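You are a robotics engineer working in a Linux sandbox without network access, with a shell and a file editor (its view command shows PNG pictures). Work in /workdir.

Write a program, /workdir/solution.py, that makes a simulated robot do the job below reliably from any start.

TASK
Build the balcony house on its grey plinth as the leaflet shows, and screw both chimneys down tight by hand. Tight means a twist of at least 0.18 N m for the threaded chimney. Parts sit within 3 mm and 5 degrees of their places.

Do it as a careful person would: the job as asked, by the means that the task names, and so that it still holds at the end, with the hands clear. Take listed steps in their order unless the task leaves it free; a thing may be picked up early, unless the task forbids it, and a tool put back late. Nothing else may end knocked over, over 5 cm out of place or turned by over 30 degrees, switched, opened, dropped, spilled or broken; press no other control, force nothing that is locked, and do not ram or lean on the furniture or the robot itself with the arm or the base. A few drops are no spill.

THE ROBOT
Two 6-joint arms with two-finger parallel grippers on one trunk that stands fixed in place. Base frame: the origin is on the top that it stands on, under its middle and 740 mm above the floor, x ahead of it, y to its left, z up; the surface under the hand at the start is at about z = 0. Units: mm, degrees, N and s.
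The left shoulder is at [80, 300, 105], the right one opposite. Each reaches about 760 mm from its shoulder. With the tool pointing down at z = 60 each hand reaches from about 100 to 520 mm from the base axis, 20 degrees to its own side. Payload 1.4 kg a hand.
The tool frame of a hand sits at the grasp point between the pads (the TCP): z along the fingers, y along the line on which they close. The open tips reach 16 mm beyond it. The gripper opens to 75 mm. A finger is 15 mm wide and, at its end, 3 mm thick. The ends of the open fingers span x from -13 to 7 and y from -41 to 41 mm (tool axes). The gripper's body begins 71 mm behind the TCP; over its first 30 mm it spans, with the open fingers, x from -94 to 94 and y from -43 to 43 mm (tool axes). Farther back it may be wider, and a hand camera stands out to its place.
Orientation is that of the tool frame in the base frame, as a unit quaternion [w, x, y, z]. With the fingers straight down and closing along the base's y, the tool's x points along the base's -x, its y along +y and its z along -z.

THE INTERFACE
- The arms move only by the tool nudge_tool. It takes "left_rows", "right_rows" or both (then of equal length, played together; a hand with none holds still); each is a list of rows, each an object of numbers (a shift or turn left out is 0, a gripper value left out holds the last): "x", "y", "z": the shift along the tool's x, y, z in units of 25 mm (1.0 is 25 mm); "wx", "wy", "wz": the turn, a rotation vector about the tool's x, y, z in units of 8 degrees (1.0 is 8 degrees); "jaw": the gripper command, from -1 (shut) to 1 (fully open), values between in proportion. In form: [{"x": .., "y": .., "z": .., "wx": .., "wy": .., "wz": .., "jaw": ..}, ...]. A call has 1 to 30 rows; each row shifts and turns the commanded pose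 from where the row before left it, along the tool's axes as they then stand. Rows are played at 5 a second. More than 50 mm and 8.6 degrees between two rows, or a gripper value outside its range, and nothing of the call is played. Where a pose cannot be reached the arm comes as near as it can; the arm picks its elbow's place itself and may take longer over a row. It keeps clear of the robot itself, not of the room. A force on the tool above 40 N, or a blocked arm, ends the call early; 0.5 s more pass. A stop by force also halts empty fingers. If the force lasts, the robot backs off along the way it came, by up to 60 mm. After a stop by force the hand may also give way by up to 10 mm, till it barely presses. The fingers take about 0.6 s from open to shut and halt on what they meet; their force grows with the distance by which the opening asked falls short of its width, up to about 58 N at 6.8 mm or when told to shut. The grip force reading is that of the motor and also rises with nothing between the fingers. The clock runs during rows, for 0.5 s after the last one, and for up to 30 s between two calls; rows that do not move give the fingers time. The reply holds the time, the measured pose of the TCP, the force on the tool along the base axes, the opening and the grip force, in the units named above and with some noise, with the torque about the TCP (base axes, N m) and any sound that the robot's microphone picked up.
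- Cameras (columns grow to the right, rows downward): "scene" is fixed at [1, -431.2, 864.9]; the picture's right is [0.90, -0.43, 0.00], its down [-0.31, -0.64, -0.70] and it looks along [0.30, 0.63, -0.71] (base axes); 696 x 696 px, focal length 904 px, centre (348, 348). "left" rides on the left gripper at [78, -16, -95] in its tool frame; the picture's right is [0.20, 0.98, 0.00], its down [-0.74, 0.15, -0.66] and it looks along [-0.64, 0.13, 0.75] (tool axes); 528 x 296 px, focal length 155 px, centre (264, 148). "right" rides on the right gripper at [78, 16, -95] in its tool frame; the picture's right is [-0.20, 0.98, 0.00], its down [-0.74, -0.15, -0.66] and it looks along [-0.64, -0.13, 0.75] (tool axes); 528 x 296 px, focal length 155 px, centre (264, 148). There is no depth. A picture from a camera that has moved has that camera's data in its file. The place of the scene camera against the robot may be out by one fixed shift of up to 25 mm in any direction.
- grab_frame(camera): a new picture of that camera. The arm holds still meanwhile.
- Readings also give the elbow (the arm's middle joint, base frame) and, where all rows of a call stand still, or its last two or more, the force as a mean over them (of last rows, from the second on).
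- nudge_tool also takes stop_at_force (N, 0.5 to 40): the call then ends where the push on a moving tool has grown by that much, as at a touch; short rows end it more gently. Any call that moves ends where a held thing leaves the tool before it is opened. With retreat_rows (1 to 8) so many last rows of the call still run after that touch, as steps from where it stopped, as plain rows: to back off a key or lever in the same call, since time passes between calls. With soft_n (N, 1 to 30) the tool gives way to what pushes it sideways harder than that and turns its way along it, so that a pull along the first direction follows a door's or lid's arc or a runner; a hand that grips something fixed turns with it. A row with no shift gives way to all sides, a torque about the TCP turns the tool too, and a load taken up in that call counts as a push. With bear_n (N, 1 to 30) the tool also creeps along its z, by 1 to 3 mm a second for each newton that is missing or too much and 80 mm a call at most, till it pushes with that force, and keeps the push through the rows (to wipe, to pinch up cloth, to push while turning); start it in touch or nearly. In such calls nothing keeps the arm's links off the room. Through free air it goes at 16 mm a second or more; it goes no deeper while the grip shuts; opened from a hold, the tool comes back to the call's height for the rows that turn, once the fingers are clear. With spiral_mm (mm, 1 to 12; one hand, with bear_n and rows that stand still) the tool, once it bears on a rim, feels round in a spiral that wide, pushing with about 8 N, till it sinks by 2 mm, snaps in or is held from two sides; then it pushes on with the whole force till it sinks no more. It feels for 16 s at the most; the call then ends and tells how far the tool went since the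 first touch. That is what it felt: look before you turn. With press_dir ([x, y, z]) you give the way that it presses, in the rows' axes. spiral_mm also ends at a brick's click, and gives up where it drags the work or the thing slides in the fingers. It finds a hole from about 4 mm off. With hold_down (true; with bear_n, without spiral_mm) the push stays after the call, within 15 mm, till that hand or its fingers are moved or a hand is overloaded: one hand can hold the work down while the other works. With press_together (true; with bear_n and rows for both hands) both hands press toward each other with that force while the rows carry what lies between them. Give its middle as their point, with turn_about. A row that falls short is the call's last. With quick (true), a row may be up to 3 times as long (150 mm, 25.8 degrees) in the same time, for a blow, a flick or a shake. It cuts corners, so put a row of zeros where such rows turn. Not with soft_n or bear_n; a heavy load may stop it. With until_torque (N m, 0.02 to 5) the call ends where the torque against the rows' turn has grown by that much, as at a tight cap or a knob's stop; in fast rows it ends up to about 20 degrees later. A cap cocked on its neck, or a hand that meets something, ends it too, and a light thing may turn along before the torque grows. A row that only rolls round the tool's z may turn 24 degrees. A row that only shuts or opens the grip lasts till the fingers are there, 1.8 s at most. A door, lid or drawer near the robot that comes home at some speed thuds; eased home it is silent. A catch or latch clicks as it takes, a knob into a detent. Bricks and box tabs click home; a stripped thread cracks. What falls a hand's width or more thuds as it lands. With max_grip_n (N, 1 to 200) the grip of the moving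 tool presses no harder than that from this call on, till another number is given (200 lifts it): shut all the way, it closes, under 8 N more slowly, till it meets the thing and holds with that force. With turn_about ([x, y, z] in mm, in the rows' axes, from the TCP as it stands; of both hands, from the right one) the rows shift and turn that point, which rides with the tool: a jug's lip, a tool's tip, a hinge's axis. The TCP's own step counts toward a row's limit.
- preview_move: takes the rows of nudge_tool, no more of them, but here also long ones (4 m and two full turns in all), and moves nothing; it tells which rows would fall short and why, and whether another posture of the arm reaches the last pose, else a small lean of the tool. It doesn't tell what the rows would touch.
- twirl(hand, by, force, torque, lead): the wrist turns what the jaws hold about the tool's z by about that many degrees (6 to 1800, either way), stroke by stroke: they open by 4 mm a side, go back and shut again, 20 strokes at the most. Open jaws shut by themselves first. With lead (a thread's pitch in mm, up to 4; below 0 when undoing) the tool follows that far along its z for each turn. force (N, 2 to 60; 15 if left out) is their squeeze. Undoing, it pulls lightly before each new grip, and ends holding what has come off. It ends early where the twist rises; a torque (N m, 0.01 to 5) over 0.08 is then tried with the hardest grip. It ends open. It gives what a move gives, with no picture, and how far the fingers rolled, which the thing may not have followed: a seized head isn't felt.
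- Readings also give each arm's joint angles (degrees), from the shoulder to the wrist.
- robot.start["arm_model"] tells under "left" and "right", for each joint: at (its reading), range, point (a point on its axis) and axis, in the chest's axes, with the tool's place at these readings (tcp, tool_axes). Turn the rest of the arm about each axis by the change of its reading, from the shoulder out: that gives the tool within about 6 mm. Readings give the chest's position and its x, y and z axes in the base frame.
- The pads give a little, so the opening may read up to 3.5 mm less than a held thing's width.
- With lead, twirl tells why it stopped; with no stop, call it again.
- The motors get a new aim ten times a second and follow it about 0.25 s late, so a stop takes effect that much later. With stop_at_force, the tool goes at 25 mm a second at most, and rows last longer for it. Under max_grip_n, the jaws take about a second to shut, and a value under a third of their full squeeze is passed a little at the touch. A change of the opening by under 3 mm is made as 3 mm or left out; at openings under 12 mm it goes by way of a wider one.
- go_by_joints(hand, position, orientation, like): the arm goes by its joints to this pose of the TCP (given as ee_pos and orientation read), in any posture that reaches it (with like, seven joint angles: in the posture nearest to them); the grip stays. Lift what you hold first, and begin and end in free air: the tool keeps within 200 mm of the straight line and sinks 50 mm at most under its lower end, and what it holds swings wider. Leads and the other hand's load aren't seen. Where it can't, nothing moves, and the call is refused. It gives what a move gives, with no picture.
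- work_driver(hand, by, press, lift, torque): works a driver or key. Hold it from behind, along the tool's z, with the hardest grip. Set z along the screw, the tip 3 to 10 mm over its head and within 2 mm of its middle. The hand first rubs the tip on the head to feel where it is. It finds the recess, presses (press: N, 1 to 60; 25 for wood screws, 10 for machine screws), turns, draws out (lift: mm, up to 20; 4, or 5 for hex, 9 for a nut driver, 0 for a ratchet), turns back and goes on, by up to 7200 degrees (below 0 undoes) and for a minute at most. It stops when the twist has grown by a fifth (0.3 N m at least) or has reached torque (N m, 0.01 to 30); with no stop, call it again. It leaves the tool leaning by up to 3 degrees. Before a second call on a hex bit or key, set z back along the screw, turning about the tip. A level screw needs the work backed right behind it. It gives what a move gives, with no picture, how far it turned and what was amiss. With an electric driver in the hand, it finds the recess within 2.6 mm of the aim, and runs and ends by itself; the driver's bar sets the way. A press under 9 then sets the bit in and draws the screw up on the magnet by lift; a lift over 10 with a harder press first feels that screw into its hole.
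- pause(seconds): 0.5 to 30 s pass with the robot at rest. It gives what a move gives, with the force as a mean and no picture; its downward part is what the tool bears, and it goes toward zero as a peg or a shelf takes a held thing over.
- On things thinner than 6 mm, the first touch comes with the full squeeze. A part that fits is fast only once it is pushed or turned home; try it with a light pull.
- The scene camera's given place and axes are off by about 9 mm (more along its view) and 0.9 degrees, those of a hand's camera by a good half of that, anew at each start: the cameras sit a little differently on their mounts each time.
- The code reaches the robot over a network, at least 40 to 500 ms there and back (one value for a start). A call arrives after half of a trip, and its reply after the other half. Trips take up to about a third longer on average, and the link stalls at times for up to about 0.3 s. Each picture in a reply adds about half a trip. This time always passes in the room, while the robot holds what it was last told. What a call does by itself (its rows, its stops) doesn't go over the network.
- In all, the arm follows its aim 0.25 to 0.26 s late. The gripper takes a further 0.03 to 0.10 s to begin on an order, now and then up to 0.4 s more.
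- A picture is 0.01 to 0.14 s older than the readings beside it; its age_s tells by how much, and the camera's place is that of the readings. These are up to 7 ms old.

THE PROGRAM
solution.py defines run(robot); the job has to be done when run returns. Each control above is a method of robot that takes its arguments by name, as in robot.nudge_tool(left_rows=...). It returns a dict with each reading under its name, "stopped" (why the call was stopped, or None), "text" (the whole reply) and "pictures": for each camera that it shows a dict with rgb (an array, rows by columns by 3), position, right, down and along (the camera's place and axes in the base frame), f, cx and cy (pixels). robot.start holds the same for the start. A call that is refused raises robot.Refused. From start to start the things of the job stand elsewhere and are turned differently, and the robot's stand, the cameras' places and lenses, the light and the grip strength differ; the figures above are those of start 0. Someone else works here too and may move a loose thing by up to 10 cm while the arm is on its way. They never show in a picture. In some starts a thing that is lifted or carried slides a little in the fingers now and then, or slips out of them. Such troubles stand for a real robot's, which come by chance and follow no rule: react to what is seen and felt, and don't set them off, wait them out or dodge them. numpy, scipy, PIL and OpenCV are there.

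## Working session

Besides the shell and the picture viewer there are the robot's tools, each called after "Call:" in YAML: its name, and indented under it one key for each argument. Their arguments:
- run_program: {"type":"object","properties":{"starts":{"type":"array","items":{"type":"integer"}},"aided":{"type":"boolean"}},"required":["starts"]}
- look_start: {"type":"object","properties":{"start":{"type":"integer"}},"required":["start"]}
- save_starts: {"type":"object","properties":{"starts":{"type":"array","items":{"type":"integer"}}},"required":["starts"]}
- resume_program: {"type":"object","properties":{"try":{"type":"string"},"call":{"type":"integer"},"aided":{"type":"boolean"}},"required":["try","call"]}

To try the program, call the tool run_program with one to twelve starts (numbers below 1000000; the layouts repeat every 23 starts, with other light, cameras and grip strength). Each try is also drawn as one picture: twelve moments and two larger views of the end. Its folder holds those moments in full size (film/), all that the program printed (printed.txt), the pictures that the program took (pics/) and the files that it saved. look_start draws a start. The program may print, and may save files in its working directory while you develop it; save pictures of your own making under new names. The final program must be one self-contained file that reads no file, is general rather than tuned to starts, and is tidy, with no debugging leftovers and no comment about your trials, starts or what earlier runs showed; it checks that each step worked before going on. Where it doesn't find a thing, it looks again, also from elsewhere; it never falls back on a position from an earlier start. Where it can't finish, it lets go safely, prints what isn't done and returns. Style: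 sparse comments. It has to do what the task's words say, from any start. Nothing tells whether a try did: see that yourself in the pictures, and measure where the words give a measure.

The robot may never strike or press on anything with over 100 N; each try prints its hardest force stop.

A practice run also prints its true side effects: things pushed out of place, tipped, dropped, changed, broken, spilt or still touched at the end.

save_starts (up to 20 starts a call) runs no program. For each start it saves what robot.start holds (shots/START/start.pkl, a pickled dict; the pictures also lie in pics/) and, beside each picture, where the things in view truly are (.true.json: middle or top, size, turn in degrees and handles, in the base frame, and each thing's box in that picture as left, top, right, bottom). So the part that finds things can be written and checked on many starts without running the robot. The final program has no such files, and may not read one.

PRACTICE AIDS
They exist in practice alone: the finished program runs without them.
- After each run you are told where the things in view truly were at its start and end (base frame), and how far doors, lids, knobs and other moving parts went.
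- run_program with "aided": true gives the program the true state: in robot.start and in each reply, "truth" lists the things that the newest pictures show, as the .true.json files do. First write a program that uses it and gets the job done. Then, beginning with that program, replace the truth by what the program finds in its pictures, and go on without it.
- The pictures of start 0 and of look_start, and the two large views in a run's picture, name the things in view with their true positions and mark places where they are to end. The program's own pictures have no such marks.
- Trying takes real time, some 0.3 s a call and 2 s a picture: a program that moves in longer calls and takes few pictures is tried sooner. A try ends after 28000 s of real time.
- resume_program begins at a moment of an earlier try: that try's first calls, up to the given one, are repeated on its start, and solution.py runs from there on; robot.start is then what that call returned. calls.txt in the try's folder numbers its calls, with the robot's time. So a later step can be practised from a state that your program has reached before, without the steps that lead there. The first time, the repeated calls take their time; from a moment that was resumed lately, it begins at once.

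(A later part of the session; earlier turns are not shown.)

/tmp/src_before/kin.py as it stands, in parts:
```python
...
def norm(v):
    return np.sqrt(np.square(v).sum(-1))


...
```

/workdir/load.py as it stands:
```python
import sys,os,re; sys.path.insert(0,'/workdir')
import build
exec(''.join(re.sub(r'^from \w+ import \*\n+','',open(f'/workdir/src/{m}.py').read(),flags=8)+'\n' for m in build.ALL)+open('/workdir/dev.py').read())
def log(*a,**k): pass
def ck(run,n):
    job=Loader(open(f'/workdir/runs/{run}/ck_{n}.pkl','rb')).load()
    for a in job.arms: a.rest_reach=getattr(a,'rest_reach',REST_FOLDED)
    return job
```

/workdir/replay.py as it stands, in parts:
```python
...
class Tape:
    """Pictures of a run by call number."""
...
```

View /workdir/runs/045_start214/film.png

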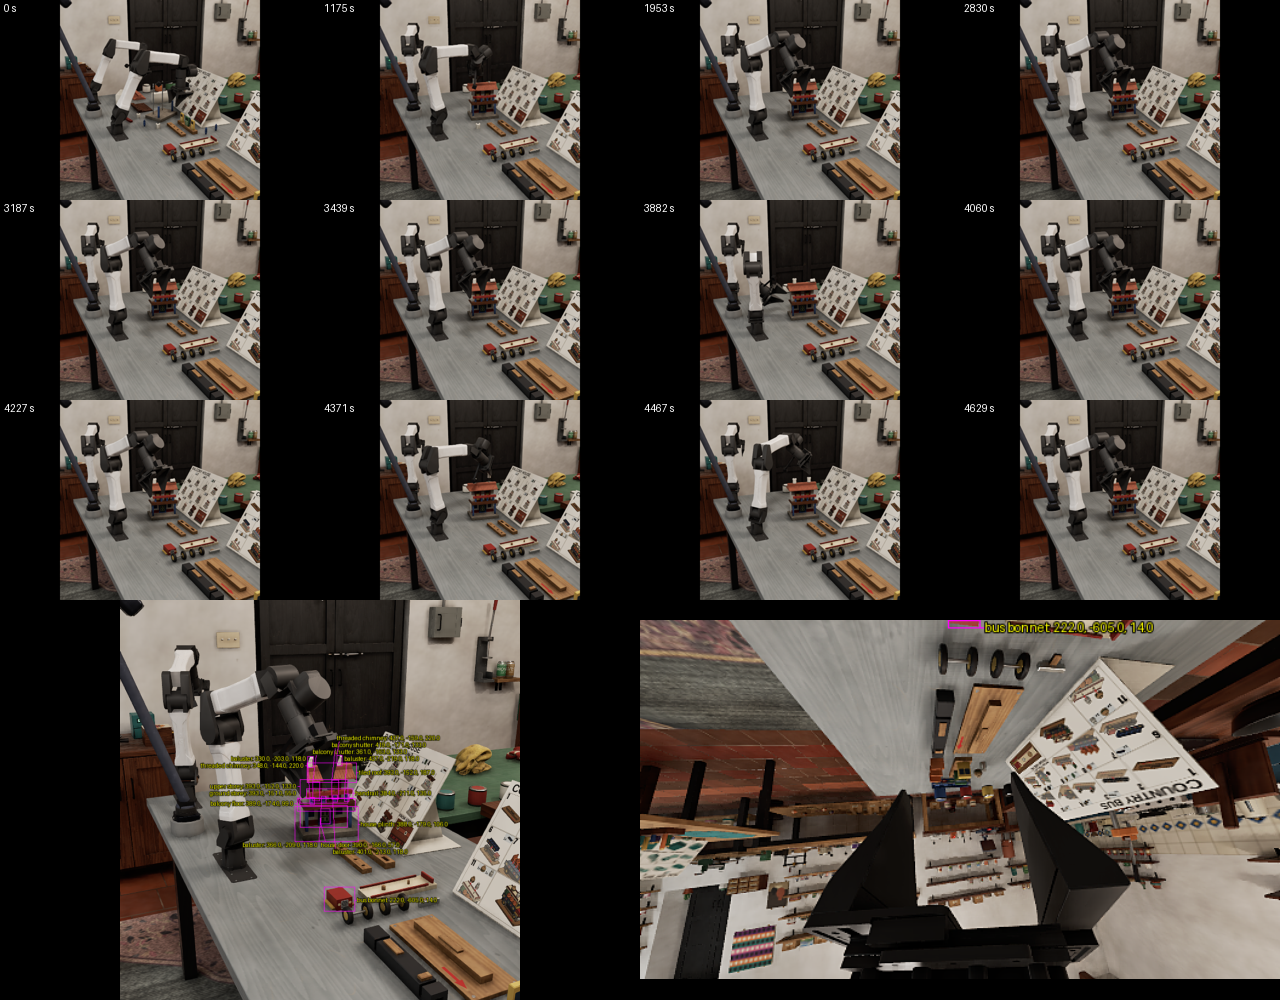

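View /workdir/v/front.jpg

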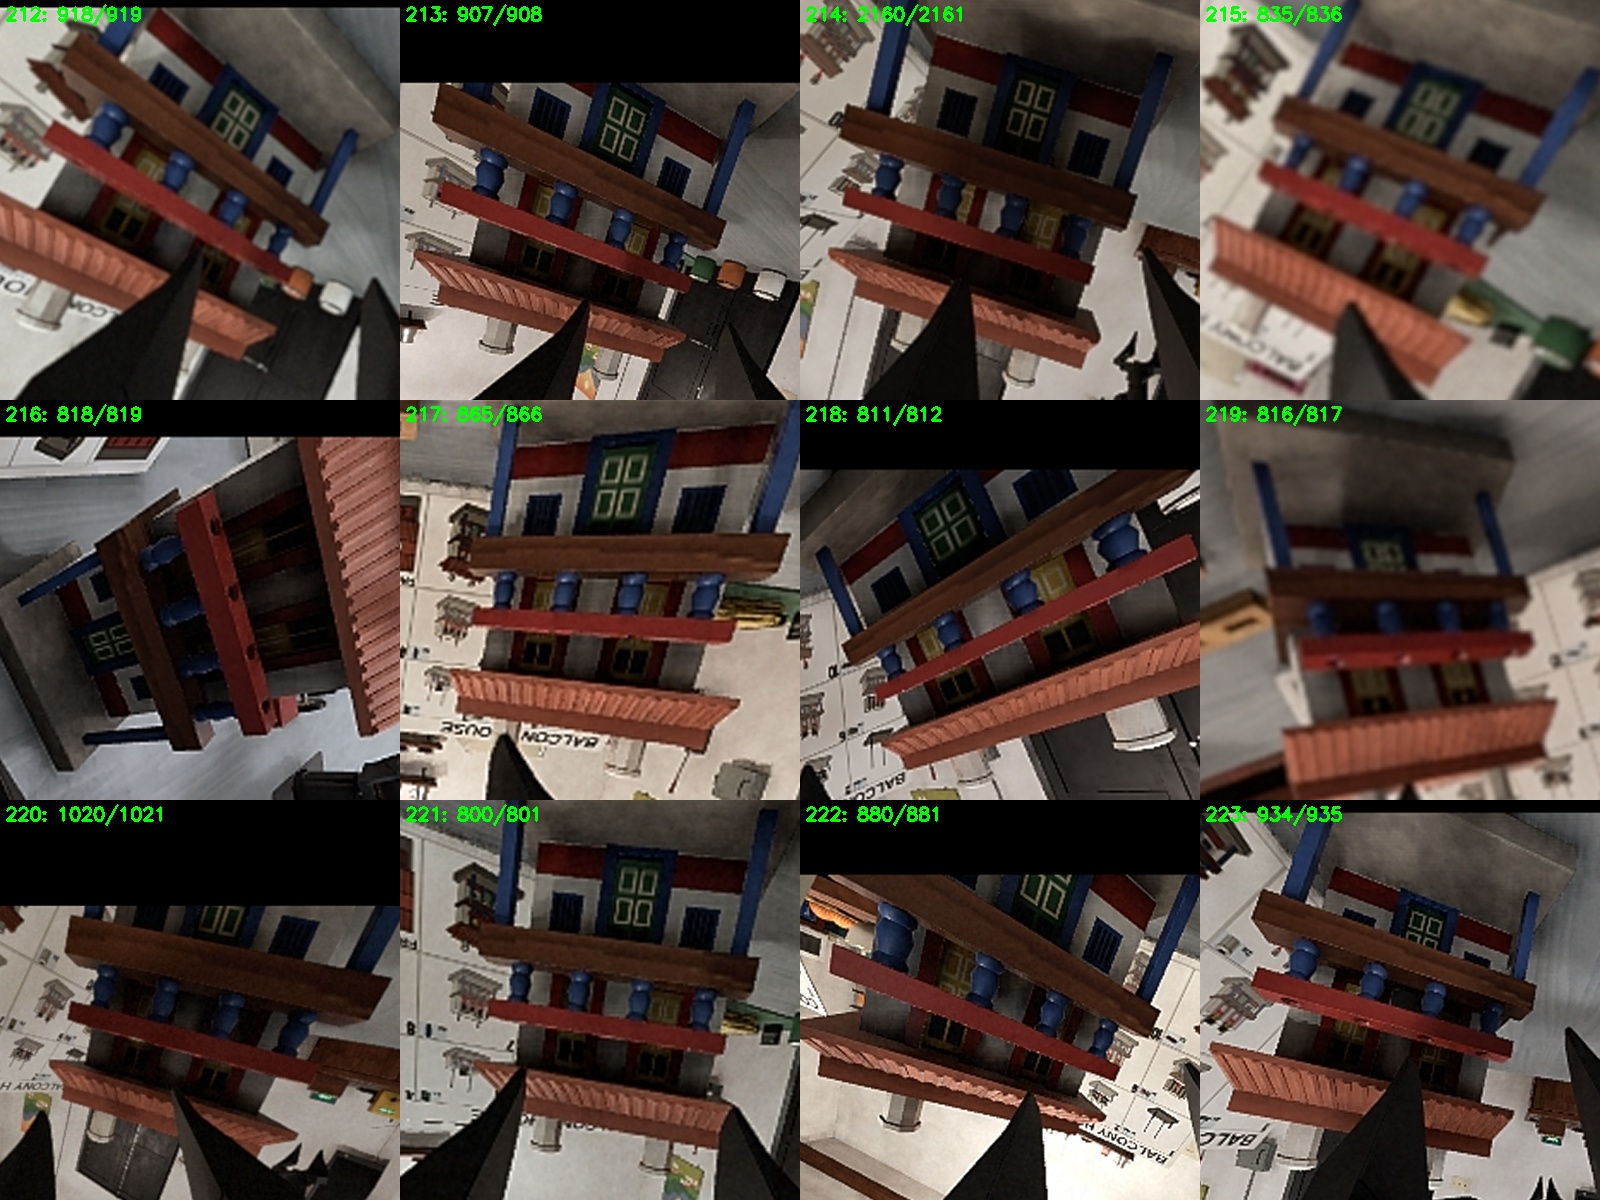

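```bash
cd /workdir; cat ends.py; cat fin2.py; cat src/parts.py; ls runs/045_start221 runs/045_start221/film | head -40; ls runs/045_start214/pics | wc -l; cat sc.py pick.py replay.py
```

```text
import sys,numpy as np
exec(open('fin.py').read().splitlines()[1])
K={'g':'gro','f':'flo','u':'upp','r':'roo','d':'doo','s':'shu','b':'bal','h':'han','c':'chi'}
for line in open(sys.argv[1]):
    name,*items=[x.strip() for x in line.split(';')]
    x,y,a=map(float,items[0].split()); out=[]
    best=None
    for da in (0,):
        t=np.radians(a+da); R=np.array([[np.cos(t),np.sin(t),0],[-np.sin(t),np.cos(t),0],[0,0,1]]); out=[]
        for it in items[1:]:
            k,*v=it.split(); v=np.array(v,float); e=np.linalg.norm(R@(v[:3]-(x,y,0))-want[K[k]],axis=1)
            ang=0 if len(v)<4 else abs((v[3]-a+90)%180-90) if k in 'rhds' else abs((v[3]-a+180)%360-180)
            out.append((round(e.min(),1),K[k],ang,e.argmin()))
    print(name,len({(o[1],o[3]) for o in out}),'of 14 in view; worst %.1f mm (%s); worst turn %.0f'%(max(out)[0],max(out)[1],max(o[2] for o in out)))
import sys,glob,re,numpy as np,collections
np.set_printoptions(precision=1,suppress=True,linewidth=200)
exec(open('fin.py').read().splitlines()[1])
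A=collections.defaultdict(list)
for r in sys.argv[1:]:
  for d in sorted(glob.glob(f'runs/{r}_*')):
    f=[l for l in open(d+'/log.txt') if ' FINAL ' in l]
    if not f: continue
    E={}
    for m in re.finditer(r'(\w{3}) \[([^\]]*)\] (-?\d+) t',f[0]):
        if m[1]=='pli': continue
        p=np.array(m[2].split(),float); e=p-want[m[1]]; k=np.linalg.norm(e,axis=1).argmin(); E[m[1],k]=e[k]
    c=(E['chi',0]+E['chi',1])[:2]/3
    for (n,k),e in E.items():
        if abs(e).max()<9: A[n].append(e[:2]-c)
    g=lambda n: np.mean([e[:2]-c for (m,k),e in E.items() if m==n],0)
    print(d[5:],*[f'{n} {g(n)}' for n in ('gro','upp','flo','bal','han','roo')])
for n,v in A.items(): v=np.array(v); print(n,len(v),v.mean(0),v.std(0),np.linalg.norm(v-v.mean(0),axis=1).max().round(1))
from solid import *

# ---------------------------------------------------------------- the kit and the robot's body

PEG_PITCH = 36
PEG_X = [k * PEG_PITCH for k in (-1.5, -0.5, 0.5, 1.5)]


def storey(height, slots, half, frame, paint):
    solids = [box(WHITE, -70, 70, -10.5, 23.3, 0, height)]
    walls = [-70] + [x + k * half for x in slots for k in BOTH] + [70]
    solids += [box(WHITE, a, b, -20, -10.5, 0, height) for a, b in zip(walls[::2], walls[1::2])]
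    for x in slots:
        solids += [box(paint, x - w, x + w, *y, 0, 4.7) for w, y in ((half, (-20, -10.5)), (frame, (-23.3, -20)))]
        solids += [box(paint, x + k * frame, x + k * (frame + 8), -23.3, -20, 0, height - 0.8)
                   for k in BOTH]
    return solids + [hole(45 * k, 0.3, z, 4.2) for k in BOTH for z in (0, height)]


def panel(paint, half, pane, sill):
    return [box(paint, -half, half, -4, 4, 0, 62.8)] + [
        patch(DARK, 1.3 * k, pane * k, y, sill, 57) for k in BOTH for y in (-4, 4)]


SOLIDS = {
    "plinth": [box(STONE, -84.7, 84.7, -59.7, 59.7, 0, 19.7)]
    + [drum(STEEL, 45 * k, 28, 19.7, 212, 2.9) for k in BOTH]
    + [box(BLUE, 68 * k - 4.2, 68 * k + 4.2, -36.2, -27.8, 19.7, 90) for k in BOTH],
    "ground storey": storey(70, [0], 18.5, 15, BLUE)
    + [patch(RED, 23 * k, 70 * k, -20, 0, 20) for k in BOTH]
    + [patch(BLUE, 34.3 * k, 55.7 * k, -20, 30, 55) for k in BOTH],
    "door": panel(GREEN, 18, 11.8, 40.2),
    "floor": [box(BROWN, -78, 78, -27.5, 47.5, 0, 6.8), box(BROWN, -78, 78, -47.5, -27.5, 0, 17.8)]
    + [hole(45 * k, 22.5, z, 4.6) for k in BOTH for z in (0, 6.8)]
    + [hole(x, -37.5, 17.8, 4.8) for x in PEG_X],
    "upper storey": storey(72, [-30, 30], 14.5, 11, RED),
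    "shutter": panel(YELLOW, 14, 8.9, 43),
    "baluster": [drum(BLUE, 0, 0, *d, sides=12) for d in (
        (0, 10, 3.8), (10, 13.5, 6.3), (13.5, 19, 4.4, 6.2), (19, 29.3, 6.2, 4.4),
        (29.3, 32, 6.3), (32, 39.4, 2.9))],
    "handrail": [box(RED, -70, 70, -8, 8, 0, 10.8)] + [hole(x, 0, z, 4) for x in PEG_X for z in (0, 10.8)],
    "roof": [beam(CLAY, -88, 88, [(-46, 0), (46, 0), (46, 5), (11, 21.5), (-11, 21.5), (-46, 5)]),
             box(CLAY, -88, 88, -11, 11, 20, 36)] + [hole(45 * k, 0, z, 4) for k in BOTH for z in (0, 36)],
    "chimney": [drum(WHITE, 0, 0, *d, sides=8) for d in (
        (0, 24, 10.1), (24, 26.8, 12.1), (26.8, 30, 12.1, 5.8))] + [hole(0, 0, z, 5.4) for z in (0, 30)],
    "door rack": [box(WOOD, -85, 85, -15, 15, 0, 17.8)],
    "peg rack": [box(WOOD, -85, 85, -14, 14, 0, 15)]
    + [hole(x, 0, 15, 5) for x in (-63, -21, 21, 63)],
    "leaflet": [beam(PAPER, -211, 211, [(-96.5, 0), (-94, 0), (51.5, 263.5), (49.5, 264.5)]),
                box(PAPER, -211, 211, -90, 96.5, 0, 1.5)],
}
SHAPES = {name: Shape(solids) for name, solids in SOLIDS.items()}

# Sections of a finger from its tip back: z, least x, inner and outer y.
FINGER = np.array([(14.6, -4.4, 0, 2.75), (3.6, -16, 0.4, 4.8), (-11.8, -29.3, 0.95, 7.6),
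                   (-51.2, -63.5, 3.4, 24.2), (-62, -100, 4.1, 26)])
FINGER_FACE = 5.8
# Capsules round the arm: frame, two ends, radius.
LIMBS = [(0, (0, 0, -85), (5, 0, -30), 45), (1, (0, -16, 0), (0, 16, 0), 40),
         (1, (0, 0, 40), (0, 0, 230), 35), (2, (0, -16, 0), (0, 16, 0), 40),
         (2, (-55, -16, 20), (-55, 16, 20), 36), (2, (-52, 0, 40), (0, 0, 250), 31),
         (3, (0, -12, 0), (0, 12, 0), 34), (3, (-70, 0, 72), (0, 0, 72), 34),
         (3, (-10, 0, 20), (-10, 0, 60), 34), (5, (0, 0, 0), (0, 0, 65), 30)]
MAST = [((-12, 0, 0), (-12, 0, 35), 66), ((-15, 0, 60), (-165, 0, 580), 36),
        ((-155, 0, 600), (-145, 0, 740), 60)]


@functools.lru_cache(8)
def hand_shape(width, rim):
    half = width / 2
    solids = [box(ROBOT, -102, 8 + rim, -max(43, half + 26 + rim), max(43, half + 26 + rim), -130, -64 + rim)]
    for k in BOTH:
        rings = [np.array([(x - rim, a - rim, z), (FINGER_FACE + rim, a - rim, z),
                           (FINGER_FACE + rim, b + rim, z), (x - rim, b + rim, z)]) + (0, half, rim)
                 for z, x, a, b in FINGER]
        solids += [(ROBOT, a * (1, k, 1), b * (1, k, 1), "sharp") for a, b in zip(rings, rings[1:])]
    return Shape(solids)


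LIMB_SHAPES = {k: Shape([limb(a, b, r + 3) for j, a, b, r in LIMBS if j == k]) for k in (0, 1, 2, 3, 5)}
LIMB_SHAPES[6] = Shape([box(ROBOT, -15, 100, -36, 36, -135, -104)])
MAST_BODY = Node(np.eye(4), shape=Shape([limb(*m) for m in MAST]))
runs/045_start221:
calls.txt
film
film.png
pics
printed.txt
solution.py

runs/045_start221/film:
00_0s.png
01_171s.png
02_371s.png
03_468s.png
04_573s.png
05_624s.png
06_663s.png
07_754s.png
08_900s.png
09_977s.png
10_1093s.png
11_1114s.png
1802
import sys,cv2,glob,numpy as np
d=sys.argv[1]; crop=eval(sys.argv[2]); T=[]
fs=sorted(glob.glob(f'runs/{d}/pics/*_scene.png'),key=lambda s:int(s.split('/')[-1].split('_')[0])); ns=np.array([int(s.split('/')[-1].split('_')[0]) for s in fs])
for n in sys.argv[3:]:
    f=fs[abs(ns-int(n)).argmin()]; im=cv2.imread(f)
    im=cv2.resize(im[crop[1]:crop[3],crop[0]:crop[2]],(380,380),interpolation=cv2.INTER_AREA)
    cv2.putText(im,f.split('/')[-1][:-10],(5,18),0,0.6,(0,255,0),2); T.append(im)
while len(T)%4: T.append(0*T[0])
cv2.imwrite('v/m.jpg',np.vstack([np.hstack(T[k:k+4]) for k in range(0,len(T),4)]))
import sys,glob,json,cv2,numpy as np
d=sys.argv[1]; T=[]
crop=eval(sys.argv[2])
for n in sys.argv[3:]:
    f=glob.glob(f'/workdir/runs/{d}/pics/{int(n):03d}_*.png')[0]
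    im=cv2.imread(f)
    if crop and im.shape[0]<400: im=im[crop[1]:crop[3],crop[0]:crop[2]]
    s=min(528/im.shape[1],396/im.shape[0]); im=cv2.resize(im,None,fx=s,fy=s,interpolation=cv2.INTER_CUBIC)
    im=np.pad(im,((0,396-im.shape[0]),(0,528-im.shape[1]),(0,0))); cv2.putText(im,f.split('/')[-1][:-4],(5,18),0,0.55,(0,255,0),2); T.append(im)
while len(T)%3: T.append(0*T[0])
cv2.imwrite('/workdir/v/m.jpg',np.vstack([np.hstack(T[k:k+3]) for k in range(0,len(T),3)]))
exec(open('/workdir/load.py').read())
import glob
class Tape:
    """Pictures of a run by call number."""
    def __init__(s,run):
        s.run=run; d=f'/workdir/runs/{run}'
        grabs=[int(l.split()[0]) for l in open(d+'/calls.txt') if 'grab_frame' in l]
        pics=sorted((f for f in glob.glob(d+'/pics/*.png') if not f.split('/')[-1].startswith('000_')),key=lambda f:int(f.split('/')[-1].split('_')[0]))
        s.ok=len(grabs)==len(pics); s.pics=dict(zip(grabs,pics)); s.log=open(d+'/log.txt').read().splitlines() if os.path.exists(d+'/log.txt') else []
    def grab_frame(s,camera):
        j=json.load(open(s.f[:-3]+'json')); j['rgb']=cv2.imread(s.f)[...,::-1].copy()
        return {'pictures':{camera:j}}
    def last(s,n,cam):
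        return [f for k,f in s.pics.items() if k<=n and cam in f.split('/')[-1]][-1]
    def view(s,job,n,arm=None,f=None):
        job.robot=s; s.f=f or s.last(n,arm.hand if arm else 'scene')
        return job.look(arm) if arm else job.scene()
def snap(*a): pass
def survey_of(run):
    """The job after its survey, with the survey's hand views and the parked scene view."""
    n=sorted(int(f.split('_')[-1][:-4]) for f in glob.glob(f'/workdir/runs/{run}/ck_*.pkl'))[1]
    job=ck(run,n); t=Tape(run); arms={a.hand:a for a in job.arms}; views=[]
    def parked():
        for a in job.arms: a.rest_reach=REST_FOLDED; a.q=rest_joints(a); a.node.T=a.model(a.q)[-1]; a.width=75
    ks=[k for k in t.pics if k<=n]
    for k in ks:
        hand=t.pics[k].split('_')[-1][:-4]
        if hand in arms and k+1 not in t.pics:
            parked(); views.append(t.view(job,k,arms[hand],t.pics[k]))
    parked(); scene=t.view(job,0,None,[t.pics[k] for k in ks if 'scene' in t.pics[k]][1])
    return job,views,scene
```

```bash
cd /workdir; cat > r221.py <<'E'
import numpy as np
rng=np.random.default_rng(0); N=3000000
def R(a): a=np.radians(a); return np.stack([np.cos(a),np.sin(a)],-1),np.stack([-np.sin(a),np.cos(a)],-1)
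p=np.array([388,199])+rng.uniform(-.5,.5,(N,2)); a=-56+rng.uniform(-.5,.5,N); ex,ey=R(a)
ok=np.ones(N,bool)
for x,c in ((45,(437,178)),(-45,(387,252))): ok&=(abs(p+x*ex+28*ey-c)<.55).all(1)
p,a,ex,ey=p[ok],a[ok],ex[ok],ey[ok]; print(ok.sum(),p.mean(0),a.mean())
for x,b in ((54,(391,137)),(18,(371,168)),(-18,(352,198)),(-54,(332,229))):
    e=np.array(b)+rng.uniform(-.5,.5,p.shape)-(p+x*ex-32*ey); d=np.linalg.norm(e,axis=1)
    print(x,np.percentile(d,[2.5,50,97.5]).round(2),(d>3).mean().round(2),(e*ex).sum(1).mean().round(2),(e*ey).sum(1).mean().round(2))
E
python r221.py; sed -n 2p fin.py; awk '{print $1,$2,$3,$4,$5}' runs/045_start214/calls.txt | awk 'NR%40==0' | cut -c1-70 | head -60
```

```text
70979 [388.38519216 199.37045237] -56.16806768416766
54 [0.33 0.97 1.6 ] 0.0 -0.73 -0.55
18 [1.03 1.66 2.25] 0.0 -1.62 0.09
-18 [0.96 1.54 2.13] 0.0 -1.12 1.01
-54 [1.99 2.62 3.27] 0.15 -2.0 1.66
want={'gro':[(0,27.7,54.7)],'flo':[(0,5.5,98.6)],'upp':[(0,27.7,132.5)],'roo':[(0,28,186.5)],'doo':[(0,12.5,56.5)],'shu':[(30,12.5,133),(-30,12.5,133)],'bal':[(x,-32,117.5) for x in(-54,-18,18,54)],'han':[(0,-32,135)],'chi':[(45,28,220),(-45,28,220)]}
40 86.8 s grab_frame 
80 207.1 s grab_frame 
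120 297.4 s grab_frame 
160 352.8 s grab_frame 
200 409.6 s grab_frame 
240 471.5 s grab_frame 
280 534.2 s grab_frame 
320 586.2 s nudge_tool 
360 633.0 s nudge_tool 
400 685.8 s nudge_tool 
440 740.2 s nudge_tool 
480 792.6 s nudge_tool 
520 860.0 s nudge_tool 
560 916.0 s nudge_tool 
600 964.0 s nudge_tool 
640 1028.8 s nudge_tool 
680 1110.4 s nudge_tool 
720 1181.2 s nudge_tool 
760 1234.7 s grab_frame 
800 1342.8 s nudge_tool 
840 1453.3 s nudge_tool 
880 1564.5 s nudge_tool 
920 1675.5 s grab_frame 
960 1771.4 s grab_frame 
1000 1864.7 s grab_frame 
1040 1961.4 s grab_frame 
1080 2065.5 s nudge_tool 
1120 2185.0 s nudge_tool 
1160 2288.8 s grab_frame 
1200 2385.3 s grab_frame 
1240 2483.8 s grab_frame 
1280 2601.9 s nudge_tool 
1320 2700.8 s nudge_tool 
1360 2806.4 s grab_frame 
1400 2908.7 s nudge_tool 
1440 3018.3 s grab_frame 
1480 3129.6 s nudge_tool 
1520 3230.8 s nudge_tool 
1560 3331.2 s nudge_tool 
1600 3435.5 s grab_frame 
1640 3541.9 s grab_frame 
1680 3646.3 s nudge_tool 
1720 3743.1 s nudge_tool 
1760 3829.3 s nudge_tool 
1800 3940.0 s nudge_tool 
1840 4051.0 s nudge_tool 
1880 4151.7 s nudge_tool 
1920 4259.0 s nudge_tool 
1960 4343.9 s grab_frame 
2000 4390.8 s nudge_tool 
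2040 4463.8 s nudge_tool 
2080 4539.1 s nudge_tool 
2120 4613.3 s nudge_tool 
```

```bash
cd /workdir; cat src/watch.py
```

```text
from plan import *

# ---------------------------------------------------------------- looking and calibrating

HAND_VIEW_SPREAD = (0.3, 0.3, 0.3, 0.07, 0.07, 0.07)
SCENE_VIEW_SPREAD = (1.0, 1.0, 1.0, 0.03, 0.03, 0.03)
FINE = (4.0, 2.5, 1.5, 1.2)
Shot = collections.namedtuple("Shot", "view arm q swing")


def fit_mount(arm, views):
    """Finds a hand camera's place from the open fingers in the mean of its pictures."""
    picture = dict(arm.robot.start["pictures"][arm.hand], rgb=np.mean([v.rgb for v in views], 0))
    fingers = Node(shift(500 * UP), shape=hand_shape(FULLY_OPEN, 0))
    camera = Node(fingers.T @ arm.given_mount, spread=ERROR_SPREAD[12:18])
    palm = Node(fingers.T, shape=Shape([box(ROBOT, -120, 12, -80, 80, -135, -57)]))
    view = View(picture, camera, [palm])
    Matcher(view).search([fingers], camera, camera.spread)
    outlines = align([view], [fingers], [camera], reaches=(3.0, 2.0, 1.5, 1.2))
    log("mount", arm.hand, twist(inv(camera.prior) @ camera.T), agreement(outlines))  # DEV
    if agreement(outlines)[0] > 0.5:
        arm.error[12:18] = arm.expected[12:18] = twist(inv(camera.prior) @ camera.T)
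        arm.certainty[12:18, 12:18] = normal_equations(outlines, [camera], 1.5)[0]


class Watch(Room):
    """Keeps the room's model true by looking."""

    def __init__(self, robot):
        super().__init__(robot)
        self.scene_node = Node(camera_pose(robot.start["pictures"]["scene"]), spread=(14, 14, 14, 0.6, 0.6, 0.6))
        self.greys, self.hints, self.just_lost, self.surveyed = {}, [], False, False

    def scene(self):
        picture = self.robot.grab_frame(camera="scene")["pictures"]["scene"]
        node = Node(self.scene_node.T, spread=SCENE_VIEW_SPREAD)
        bodies = [MAST_BODY] + [body for arm in self.arms for body in arm.bodies()]
        return View(picture, node, bodies, self.greys.get("scene"))

    def look(self, arm):
        for _ in range(3):
            before = arm.tool
            picture = self.robot.grab_frame(camera=arm.hand)["pictures"][arm.hand]
            arm.note_pose(camera_pose(picture) @ inv(arm.given_mount))
            if apart(before, arm.tool)[0] < 0.6:
                break
            log("still moving", apart(before, arm.tool), level=2)  # DEV
        node = Node(arm.tool @ arm.mount(), spread=HAND_VIEW_SPREAD)
        own = arm.bodies()
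        bodies = [MAST_BODY, *arm.other.bodies(), *own[:3], Node(inv(arm.mount()), node, shape=own[-1].shape)]
        return View(picture, node, bodies, self.greys.get(arm.hand))

    def lookouts(self, arm, point, farthest):
        """Free postures from which a hand's camera sees a point, and the ways from the point to the camera."""
        q = RANDOM.uniform((-100, -30, 35, -10, 25, -112), (85, 50, 135, 84, 155, 112), (5000, 6))
        tools = arm.model(q)[-1]
        x, y, z = apply_all(inv(tools @ arm.mount()), point[None])[:, 0].T
        hand = apply_all(tools, hand_shape(FULLY_OPEN, 0).corners[::3])
        good = (abs(x) < 0.8 * z) & (abs(y + 0.35 * z) < 0.4 * z) & (abs(hand[..., :2] - (270, 0)) < (230, 760)).all((1, 2))
        q, out = q[good], (tools[good] @ arm.mount())[:, :3, 3] - point
        free = self.clearance(arm, q, FULLY_OPEN, self.obstacles(arm), self.unknown_height) > AMPLE - 0.1
        q, out = q[free], out[free]
        hidden = cast(point, unit(out), [p for p in self.parts if norm(p.middle - point) > 1])[0] < norm(out)
        distance = norm(out) + 150 * hidden
        best = np.argsort(distance)[:max(6, (distance < farthest).sum())]
        return q[best], unit(out[best])

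    def tour(self, arm, points, farthest, side=0 * UP):
        """Looks at each point from a posture unlike the others, and rather from a given side."""
        chosen, shots = [np.r_[arm.q, 0 * UP]], []
        for point in points:
            ways = np.hstack(self.lookouts(self.use(arm), point, farthest))
            if len(ways):
                unlike = norm((ways[:, None] - chosen) * (1, 1, 1, 1, 1, 0.5, 100, 100, 100)).min(1)
                chosen.append(ways[(unlike + 300 * ways[:, 6:] @ side).argmax()])
        chosen = [way[:6] for way in chosen[1:]]
        while chosen:
            self.travel(arm, chosen.pop(abs(np.array(chosen) - arm.q).max(1).argmin()), FULLY_OPEN)
            shots.append(Shot(self.look(arm), arm, arm.q, arm.swing))
        return shots

    def views_of(self, point, count, farthest, side=0 * UP):
        arm = min(self.arms, key=lambda arm: norm(arm.foot - point))
        return [shot.view for shot in self.tour(arm, [point] * count, farthest, side)]

    def calibrate(self, shots, scenes, reaches=(2.0, 1.2)):
        """Fits the arms' errors, the cameras and the parts to all the pictures together."""
        def predicted(shot, error):
            return shot.arm.model(shot.q, shot.swing, error)[-1] @ shot.arm.mount(error)

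        def solve(H, g):
            n, m = len(g), len(ERROR_MEAN)
            H, g = np.pad(H, (0, 2 * m)), np.pad(g, (0, 2 * m))
            own = {arm: slice(n + k * m, n + k * m + m) for k, arm in enumerate(self.arms)}
            for arm, e in own.items():
                H[e, e], g[e] = arm.certainty, arm.certainty @ (arm.error - arm.expected)
            for k, (shot, J) in enumerate(zip(shots, slopes)):
                node, v, e = shot.view.node, slice(6 * k, 6 * k + 6), own[shot.arm]
                H[e, v] = -J / node.spread ** 2
                H[v, e] = H[e, v].T
                H[e, e] -= H[e, v] @ J.T
                g[e] += H[e, v] @ twist(inv(node.prior) @ node.T)
            step = np.linalg.solve(H, g)
            for arm, e in own.items():
                arm.error = arm.error - step[e]
            for shot in shots:
                shot.view.node.prior = predicted(shot, shot.arm.error)
            return step[:n]

        slopes, nudges = [], 0.01 * np.eye(len(ERROR_MEAN))
        for shot in shots:
            prior = shot.view.node.prior = predicted(shot, shot.arm.error)
            slopes.append(100 * twist(inv(prior) @ np.array([predicted(shot, shot.arm.error + d) for d in nudges])))
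        parts = [part for part in self.parts if part.name != "leaflet"]
        for part in parts:
            part.ground(30, 20)
        views, nodes = [shot.view for shot in shots] + scenes, [shot.view.node for shot in shots] + [self.scene_node]
        outlines = align(views, parts, nodes + parts, self.parts, reaches, solve)
        for leaflet in self.named("leaflet"):
            leaflet.ground(20, 5)
            align(views, [leaflet], [leaflet], self.parts, (9.0, 6.0, *FINE))
        for arm in self.arms:
            arm.node.T = arm.model(arm.q, arm.swing)[-1]
        return outlines

    def place_shot(self, shot, spread):
        """Finds where a picture was taken from; tells whether the known parts fit it."""
        node = shot.view.node
        parts = [part for part in self.parts if part.name != "leaflet"]
        node.put(shot.arm.model(shot.q, shot.swing)[-1] @ shot.arm.mount(), 3 * np.array(spread))
        Matcher(shot.view).search(parts, node, spread, self.parts, count=int(300 * spread[0]))
        share, amount = agreement(align([shot.view], parts, [node], self.parts))
        log("shot", shot.arm.hand, spread[0], twist(inv(node.prior) @ node.T), round(share, 2), round(amount), level=2)  # DEV
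        node.spread = np.array(HAND_VIEW_SPREAD)
        return share > 0.52 and amount > 50

    def place_shots(self, shots, scenes):
        placed = []
        for shot in shots * 2:
            if all(shot is not other for other in placed):
                before = sum(other.arm is shot.arm for other in placed)
                mm, degrees = (13, 2.7) if before < 2 else (6, 1.5) if before < 5 else (3, 0.6)
                if self.place_shot(shot, (mm,) * 3 + (degrees,) * 3):
                    placed.append(shot)
                    if before in (1, 4):
                        self.calibrate(placed, scenes, (1.5,))
        self.calibrate(placed, scenes)
        return placed

    def first_sight(self, views):
        """Finds what the scene camera shows, and from that how it hangs over the table."""
        grey = self.greys["scene"] = commonest_grey(np.concatenate([view.table_colours() for view in views]))
        for view in views:
            view.node, view.grey = self.scene_node, grey
        for name in STOCK:
            before = len(self.parts)
            hunt([name], views, self.parts, slack=6 if before < 2 else 3 if before < 4 else 2)
            if before < len(self.parts) < 9:
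                self.calibrate([], views)
        log("first sight", len(self.parts), self.missing())  # DEV
        if len(self.parts) < 3:
            raise Setback("the kit is not in sight")

    def first_tour(self, arm):
        middles = np.array([part.middle for part in self.parts if part.name != "leaflet"])
        near = np.resize(middles[np.argsort(norm(middles - arm.foot))], (8, 3))
        shots = self.tour(arm, (near + near.mean(0)) / 2, 430)
        views = [shot.view for shot in shots]
        fit_mount(arm, views)
        grey = self.greys[arm.hand] = commonest_grey(np.concatenate([view.table_colours() for view in views]))
        for view in views:
            view.grey, view.robot_bodies[-1].T = grey, inv(arm.mount())
        return shots

    def forget(self, part):
        self.parts.remove(part)
        self.hints = [part.middle * (1, 1, 0) + 25 * UP] + self.hints[:3]
        self.just_lost = True

    def refind_house(self, views, without=None):
        """Refines where the house stands, searching ever wider if it has been moved."""
        plinth, before, tries = self.plinth, self.plinth.T, []
        bodies = [part for part in self.house() if part is not without]
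        for slide, view in [(0, None), *itertools.product((6, 20, 45, 60), views[-3:])]:
            plinth.T, views[-1].node.T = before, views[-1].node.prior
            if slide:
                Matcher(view).search(bodies, plinth, (slide, slide, 0, 0, 0, slide / 3), self.parts, (5.0, 2.4, 1.6))
            plinth.ground(2, 1.5)
            outlines = align(views, bodies, [plinth, views[-1].node], self.parts, FINE)
            tries.append((agreement(outlines)[0], plinth.T))
            doubtful = any(share < 0.68 and amount > 60 for share, amount in (agreement(outlines, None, v) for v in views))
            if max(t[0] for t in tries) > 0.6 and (len(tries) > len(views) or not doubtful):
                break
        share, plinth.T = max(tries, key=lambda t: t[0])
        log("house", twist(inv(before) @ plinth.T), np.array([t[0] for t in tries]), [np.round(agreement(outlines, None, v), 2) for v in views])  # DEV
        if share < 0.4:
            plinth.T = before
            raise Setback("the house is not to be seen in its place")

    def take_stock(self, views):
        """Forgets the loose parts whose places these pictures show empty; tells whether there were any."""
        gone = []
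        for part in self.loose():
            near = [view for view in best_views(views, part.middle, 2, 12)
                    if norm(part.middle - view.eye) < min(0.09 * part.shape.radius, 2.8) * view.f]
            copy, others = Part(part.name, part.T), [p for p in self.parts if p is not part]
            copy.loosen(3, 3)
            merit = rate(copy, align(near, [copy], [copy], others, (3.0, 1.5)), near, others)
            log("stock", part.name, part.middle, merit, copy.dbg, [v.f for v in near]) if merit is not None and merit < 0.35 else 0  # DEV
            if merit is not None and merit < 0.15:
                gone.append(part)
        for part in gone:
            self.forget(part)
        return bool(gone)

    def make_sure(self, parts, views):
        """Takes the best reading of these parts, if need be after looks at their fronts, and drops false ones."""
        rated = []
        for part in parts:
            near, others = best_views(views, part.middle, 7), [p for p in self.parts if p is not part]
            for last in (False, False, False, True):
                merit, best = best_reading(part, near, others)
                if last or best.plain or best.name not in FRONTED:
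                    break
                log("unsure", part.name, part.middle)  # DEV
                more = self.views_of(best.middle, 2, 330, -best.world[:3, 1])
                near += more
                views += more
            rated.append((merit, at_rest(merit, best, near, others) if best.base is None else best))
        self.parts = [part for part in self.parts if part not in parts]
        for merit, part in sorted(rated, key=lambda r: -r[0]):
            if merit > 0.8 * least_merit(part.name) and lacking(part.name, self.parts):
                self.parts.append(part)

    def refind_leaflets(self, views):
        """Seeks the leaflets anew, and keeps the better reading of each."""
        known, others = self.named("leaflet"), [part for part in self.parts if part.name != "leaflet"]
        self.parts = others[:]
        for part in sorted(known + hunt(["leaflet"], views, others[:]), key=lambda part: -judge(part, views, others)):
            log("leaflet", part in known, part.T[:2, 3], heading(part.T[:, 0]), getattr(part, "dbg", 0))  # DEV
            if all(norm(part.middle - other.middle) > 350 for other in self.named("leaflet")):
                self.parts.append(part)

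    def track_down(self, name, point, views, duds):
        """Takes a closer look at what may be a missing part; tells whether there was anything to look at."""
        merit, part = locate(name, point, views, self.parts, duds)
        log("sighted", name, merit, part.middle, part.world[2, :3])  # DEV
        if merit < 0.22:
            return False
        self.parts += [part] * (merit > 0.5)
        try:
            views += self.views_of(part.middle, 4, 150 + part.shape.radius)
        finally:
            self.parts = [p for p in self.parts if p is not part]
        merit, part = locate(name, part.middle, best_views(views, part.middle, 7) or views[-1:], self.parts, duds, part)
        if merit > least_merit(name):
            self.parts.append(part)
            self.make_sure([part], views)
            part = self.parts[-1]  # DEV
        else:
            duds.append(part.middle)
        log("located", name, merit, part.middle, part.world[2, :3], part.base, getattr(part, "dbg", 0))  # DEV
        snap("located" + name, views[-4:], [Outline(v, part, self.parts) for v in views[-4:]]); keep_views(self, views)  # DEV
        return True

    def search(self, needed=STOCK):
        """Looks for missing parts where they were last, then all over the table for needed or bulky ones."""
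        middle = np.mean(self.hints or [part.middle for part in self.parts], 0)
        grid = sorted(lattice((170, 430), np.arange(-600, 601, 300), [25]).reshape(-1, 3), key=lambda p: norm(p - middle))
        duds, keen = collections.defaultdict(list), 2 * len(self.hints) * self.just_lost
        for k, point in enumerate(self.hints * 2 + grid):
            if not any(k < keen or name in needed or SHAPES[name].radius > 40 for name in set(self.missing()) - set(FIXTURES)):
                break
            views = self.views_of(point, 5, 360)
            for arm in self.arms:
                self.park(arm)
            views.append(self.scene())
            if k < keen and self.named("plinth"):
                with contextlib.suppress(Setback):
                    self.refind_house(views)
                self.take_stock(views)
            else:
                self.make_sure(hunt(self.missing(), views, self.parts), views)
            for name in (name for name in self.missing() if name in TOPPLED):
                for _ in range(lacking(name, self.parts) + 1):
                    if not lacking(name, self.parts) or not self.track_down(name, point, views, duds[name]):
                        break
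            log("searched", point, self.missing())  # DEV
        self.just_lost = False
        if set(self.missing()) <= set(FIXTURES):
            self.hints = []

    def keep_out_of_sight(self, arm):
        """Lets a parked arm rest farther out if it hides the site from the scene camera."""
        eye = self.scene_node.T[:3, 3]
        sight = self.plinth.middle + RANDOM.uniform(-100, 100, (200, 3)) - eye
        if (cast(eye, unit(sight), arm.bodies())[0] < norm(sight)).mean() > 0.1:
            arm.rest_reach = REST_STRETCHED
        log("rest", arm.hand, arm.rest_reach)  # DEV

    def survey(self):
        """Gets the arms clear, finds the kit, and learns the errors of arms and cameras."""
        self.parts, self.strip, scenes = [], None, [self.scene()]
        for arm in (arm for arm in self.arms if arm.tool[2, 3] < self.unknown_height):
            arm.line(raised(arm.tool, max(0, 165 - arm.tool[2, 3])), 30, opening=FULLY_OPEN)
            outward = SIDE[arm.hand] * heading(arm.tool[:3, 3] - arm.foot)
            arm.play(np.linspace(arm.q, rest_joints(arm, outward), 9)[1:])
        for arm in self.arms:
            self.park(arm)
        scenes.append(self.scene())
        self.first_sight(scenes)
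        middle = np.mean([part.middle for part in self.parts], 0)
        order = sorted(self.arms, key=lambda arm: norm(arm.foot - middle))
        shots = self.place_shots([shot for arm in order for shot in self.first_tour(arm)], scenes)
        views = scenes[1:] + [shot.view for shot in shots]
        self.dev_shots = shots, scenes  # DEV
        self.refind_leaflets(views)
        self.make_sure(self.parts, views)
        log("reviewed", len(shots), len(self.parts), self.missing())  # DEV
        self.make_sure(hunt(self.missing(), views, self.parts), views)
        log("hunted", self.missing())  # DEV
        self.search()
        if not any(norm(a.middle - b.middle) < 500 for a in self.named("plinth") for b in self.named("leaflet")):
            raise Setback("the plinth or its leaflet is not in sight")
        corners = np.concatenate([apply(p.world, p.shape.corners) for p in self.loose() + [self.plinth]])
        self.strip = np.array([(40, corners[:, 1].min()), (455, corners[:, 1].max())])
        for arm in order[::-1]:
            big = sorted((p.middle for p in self.parts if 60 < p.shape.radius < 200), key=lambda p: norm(p - arm.foot))
            shots += [shot for shot in self.tour(arm, big[:6 if arm is order[0] else 3], 230)
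                      if self.place_shot(shot, (2, 2, 2, 0.4, 0.4, 0.4))]
        outlines = self.calibrate(shots, scenes, (2.0, 1.4, 1.2))
        log("calibrated", len(shots), agreement(outlines), self.missing(), "rms", np.sqrt(np.mean([twist(inv(s.view.node.prior) @ s.view.node.T) ** 2 for s in shots], 0)))  # DEV
        for arm in self.arms: log(arm.hand, arm.error, level=2)  # DEV
        log("leaflets", [(p.T[:2, 3].round(), heading(p.T[:, 0]).round()) for p in self.named("leaflet")])  # DEV
        if agreement(outlines)[0] < 0.5:
            raise Setback("the pictures do not agree with one another")
        self.keep_out_of_sight(order[1])
        self.surveyed = True
```

```bash
cd /workdir; python - <<'E'
exec(open('replay.py').read())
t=Tape('045_start214'); print(t.ok)
print([(k,f.split('/')[-1][:-4]) for k,f in t.pics.items() if 700<k<1010])
E
awk 'NR>=690 && NR<=960 {printf "%s:%s:%s ", $1,$2,substr($4,1,1)}' runs/045_start214/calls.txt
```

```text
True
[(727, '761_right'), (728, '762_right'), (729, '763_scene'), (731, '765_right'), (732, '766_right'), (734, '768_right'), (735, '769_scene'), (739, '773_right'), (741, '775_right'), (742, '776_scene'), (744, '778_right'), (745, '779_right'), (746, '780_scene'), (753, '787_right'), (754, '788_right'), (755, '789_scene'), (757, '791_right'), (759, '793_right'), (760, '794_scene'), (762, '796_right'), (765, '799_right'), (766, '800_scene'), (768, '802_right'), (770, '804_right'), (772, '806_right'), (773, '807_right'), (775, '809_right'), (776, '810_right'), (779, '813_right'), (782, '816_scene'), (784, '818_right'), (786, '820_right'), (787, '821_right'), (789, '823_right'), (790, '824_right'), (792, '826_right'), (794, '828_right'), (795, '829_right'), (797, '831_right'), (799, '833_right'), (801, '835_right'),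 (803, '837_right'), (805, '839_right'), (807, '841_right'), (808, '842_right'), (811, '846_right'), (814, '849_right'), (817, '852_scene'), (819, '854_right'), (820, '855_right'), (822, '857_right'), (823, '858_right'), (825, '860_right'), (828, '863_right'), (829, '864_right'), (831, '866_right'), (832, '867_right'), (834, '869_scene'), (836, '871_right'), (838, '873_right'), (839, '874_right'), (841, '876_right'), (844, '879_right'), (847, '882_left'), (849, '884_left'), (850, '885_left'), (852, '887_left'), (854, '889_left'), (856, '891_left'), (857, '892_left'), (859, '894_scene'), (861, '896_right'), (864, '899_right'), (866, '901_right'), (868, '903_right'), (870, '905_right'), (872, '907_scene'), (874, '909_right'), (876, '911_right'), (878, '913_right'), (881, '916_right'), (884, '919_left'), (886, '921_left'), (888, '923_left'), (890, '925_left'), (892, '927_left'), (894, '929_scene'), (896, '931_right'), (898, '933_right'), (900, '935_right'), (901, '936_right'), (903, '938_right'), (905, '940_right'), (907, '942_scene'), (909, '944_right'), (911, '946_right'), (913, '948_right'), (915, '950_right'), (918, '953_left'), (920, '955_left'), (922, '957_left'), (925, '960_left'), (927, '962_left'), (929, '964_scene'), (931, '966_right'), (932, '967_right'), (934, '969_right'), (936, '971_right'), (938, '973_right'), (940, '975_right'), (942, '977_scene'), (944, '979_left'), (946, '981_left'), (948, '983_left'), (950, '985_left'), (952, '987_left'), (954, '989_scene'), (956, '991_left'), (958, '993_left'), (960, '995_left'), (962, '997_left'), (964, '999_left'), (966, '1001_scene'), (968, '1003_left'), (970, '1005_left'), (972, '1007_left'), (974, '1009_left'), (976, '1011_left'), (978, '1013_scene'), (979, '1014_right'), (980, '1015_scene'), (982, '1017_right'), (983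, '1018_right'), (985, '1020_right'), (986, '1021_right'), (987, '1022_scene'), (989, '1024_right'), (992, '1027_right'), (994, '1029_right'), (995, '1030_right'), (997, '1032_right'), (1000, '1035_right'), (1002, '1037_scene'), (1004, '1039_right'), (1006, '1041_right'), (1007, '1042_right'), (1009, '1044_right')]
690:1123.5:n 691:1124.7:n 692:1126.8:n 693:1127.9:n 694:1131.4:n 695:1132.5:n 696:1133.8:n 697:1137.1:n 698:1138.4:n 699:1141.8:n 700:1142.9:n 701:1144.2:n 702:1147.5:n 703:1148.6:n 704:1152.1:n 705:1153.2:n 706:1154.4:n 707:1155.5:n 708:1156.8:n 709:1160.0:n 710:1161.3:n 711:1164.8:n 712:1165.9:n 713:1167.2:n 714:1170.5:n 715:1171.8:n 716:1175.3:n 717:1176.4:n 718:1177.7:n 719:1179.9:n 720:1181.2:n 721:1182.3:n 722:1183.4:n 723:1184.5:n 724:1185.6:n 725:1186.8:n 726:1188.1:n 727:1188.5:g 728:1189.1:g 729:1189.7:g 730:1196.0:n 731:1196.5:g 732:1197.0:g 733:1198.8:n 734:1199.2:g 735:1199.8:g 736:1201.5:n 737:1202.7:n 738:1204.2:n 739:1204.6:g 740:1208.6:n 741:1208.9:g 742:1209.5:g 743:1211.7:n 744:1212.1:g 745:1212.7:g 746:1213.2:g 747:1215.1:n 748:1216.2:n 749:1217.9:n 750:1219.0:n 751:1220.2:n 752:1221.5:n 753:1221.9:g 754:1222.5:g 755:1223.1:g 756:1227.5:n 757:1227.9:g 758:1233.8:n 759:1234.2:g 760:1234.7:g 761:1242.4:n 762:1242.8:g 763:1249.9:n 764:1252.4:n 765:1252.8:g 766:1253.4:g 767:1257.6:n 768:1258.0:g 769:1260.9:n 770:1261.3:g 771:1264.4:n 772:1264.7:g 773:1265.3:g 774:1272.0:n 775:1272.4:g 776:1273.0:g 777:1280.1:n 778:1281.4:n 779:1281.8:g 780:1289.0:n 781:1290.9:n 782:1291.3:g 783:1307.4:n 784:1307.8:g 785:1311.5:n 786:1311.8:g 787:1312.4:g 788:1317.3:n 789:1317.7:g 790:1318.3:g 791:1322.8:n 792:1323.2:g 793:1331.6:n 794:1332.0:g 795:1332.6:g 796:1335.9:n 797:1336.3:g 798:1339.4:n 799:1339.8:g 800:1342.8:n 801:1343.2:g 802:1347.8:n 803:1348.2:g 804:1350.9:n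 805:1351.3:g 806:1356.8:n 807:1357.2:g 808:1357.8:g 809:1365.1:n 810:1366.8:n 811:1367.2:g 812:1374.3:n 813:1379.8:n 814:1380.2:g 815:1387.3:n 816:1390.4:n 817:1390.8:g 818:1405.0:n 819:1405.4:g 820:1406.0:g 821:1409.0:n 822:1409.4:g 823:1410.0:g 824:1415.7:n 825:1416.1:g 826:1423.2:n 827:1426.1:n 828:1426.4:g 829:1427.0:g 830:1429.9:n 831:1430.3:g 832:1430.9:g 833:1434.6:n 834:1435.0:g 835:1441.7:n 836:1442.1:g 837:1447.4:n 838:1447.8:g 839:1448.4:g 840:1453.3:n 841:1453.7:g 842:1460.8:n 843:1462.5:n 844:1462.8:g 845:1471.4:n 846:1476.6:n 847:1477.0:g 848:1480.8:n 849:1481.2:g 850:1481.8:g 851:1486.1:n 852:1486.5:g 853:1491.9:n 854:1492.3:g 855:1497.0:n 856:1497.4:g 857:1498.0:g 858:1504.9:n 859:1505.2:g 860:1511.0:n 861:1511.4:g 862:1518.5:n 863:1521.6:n 864:1522.0:g 865:1525.7:n 866:1526.0:g 867:1528.9:n 868:1529.3:g 869:1534.6:n 870:1535.0:g 871:1540.3:n 872:1540.7:g 873:1546.0:n 874:1546.4:g 875:1549.7:n 876:1550.0:g 877:1554.3:n 878:1554.7:g 879:1561.8:n 880:1564.5:n 881:1564.9:g 882:1572.3:n 883:1577.5:n 884:1577.9:g 885:1580.8:n 886:1581.2:g 887:1585.5:n 888:1585.9:g 889:1591.0:n 890:1591.4:g 891:1594.3:n 892:1594.7:g 893:1601.2:n 894:1601.6:g 895:1607.7:n 896:1608.1:g 897:1612.2:n 898:1612.6:g 899:1617.1:n 900:1617.5:g 901:1618.0:g 902:1625.1:n 903:1625.5:g 904:1632.6:n 905:1633.0:g 906:1636.5:n 907:1636.9:g 908:1642.3:n 909:1642.7:g 910:1646.4:n 911:1646.8:g 912:1653.3:n 913:1653.7:g 914:1658.4:n 915:1658.8:g 916:1667.1:n 917:1671.9:n 918:1672.3:g 919:1675.2:n 920:1675.5:g 921:1679.6:n 922:1680.0:g 923:1687.1:n 924:1688.8:n 925:1689.1:g 926:1693.2:n 927:1693.6:g 928:1699.1:n 929:1699.5:g 930:1705.0:n 931:1705.4:g 932:1706.0:g 933:1709.1:n 934:1709.4:g 935:1712.1:n 936:1712.5:g 937:1718.6:n 938:1719.0:g 939:1724.1:n 940:1724.5:g 941:1730.2:n 942:1730.6:g 943:1736.2:n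 944:1736.6:g 945:1739.1:n 946:1739.5:g 947:1742.6:n 948:1743.0:g 949:1746.5:n 950:1746.8:g 951:1752.1:n 952:1752.5:g 953:1758.6:n 954:1759.0:g 955:1764.5:n 956:1764.9:g 957:1768.2:n 958:1768.5:g 959:1771.0:n 960:1771.4:g 
```

```bash
cd /workdir; python pick.py 045_start214 None 779 788 789 791 793 794 796 799 800 802 804 807
```

```text
(no output)
```

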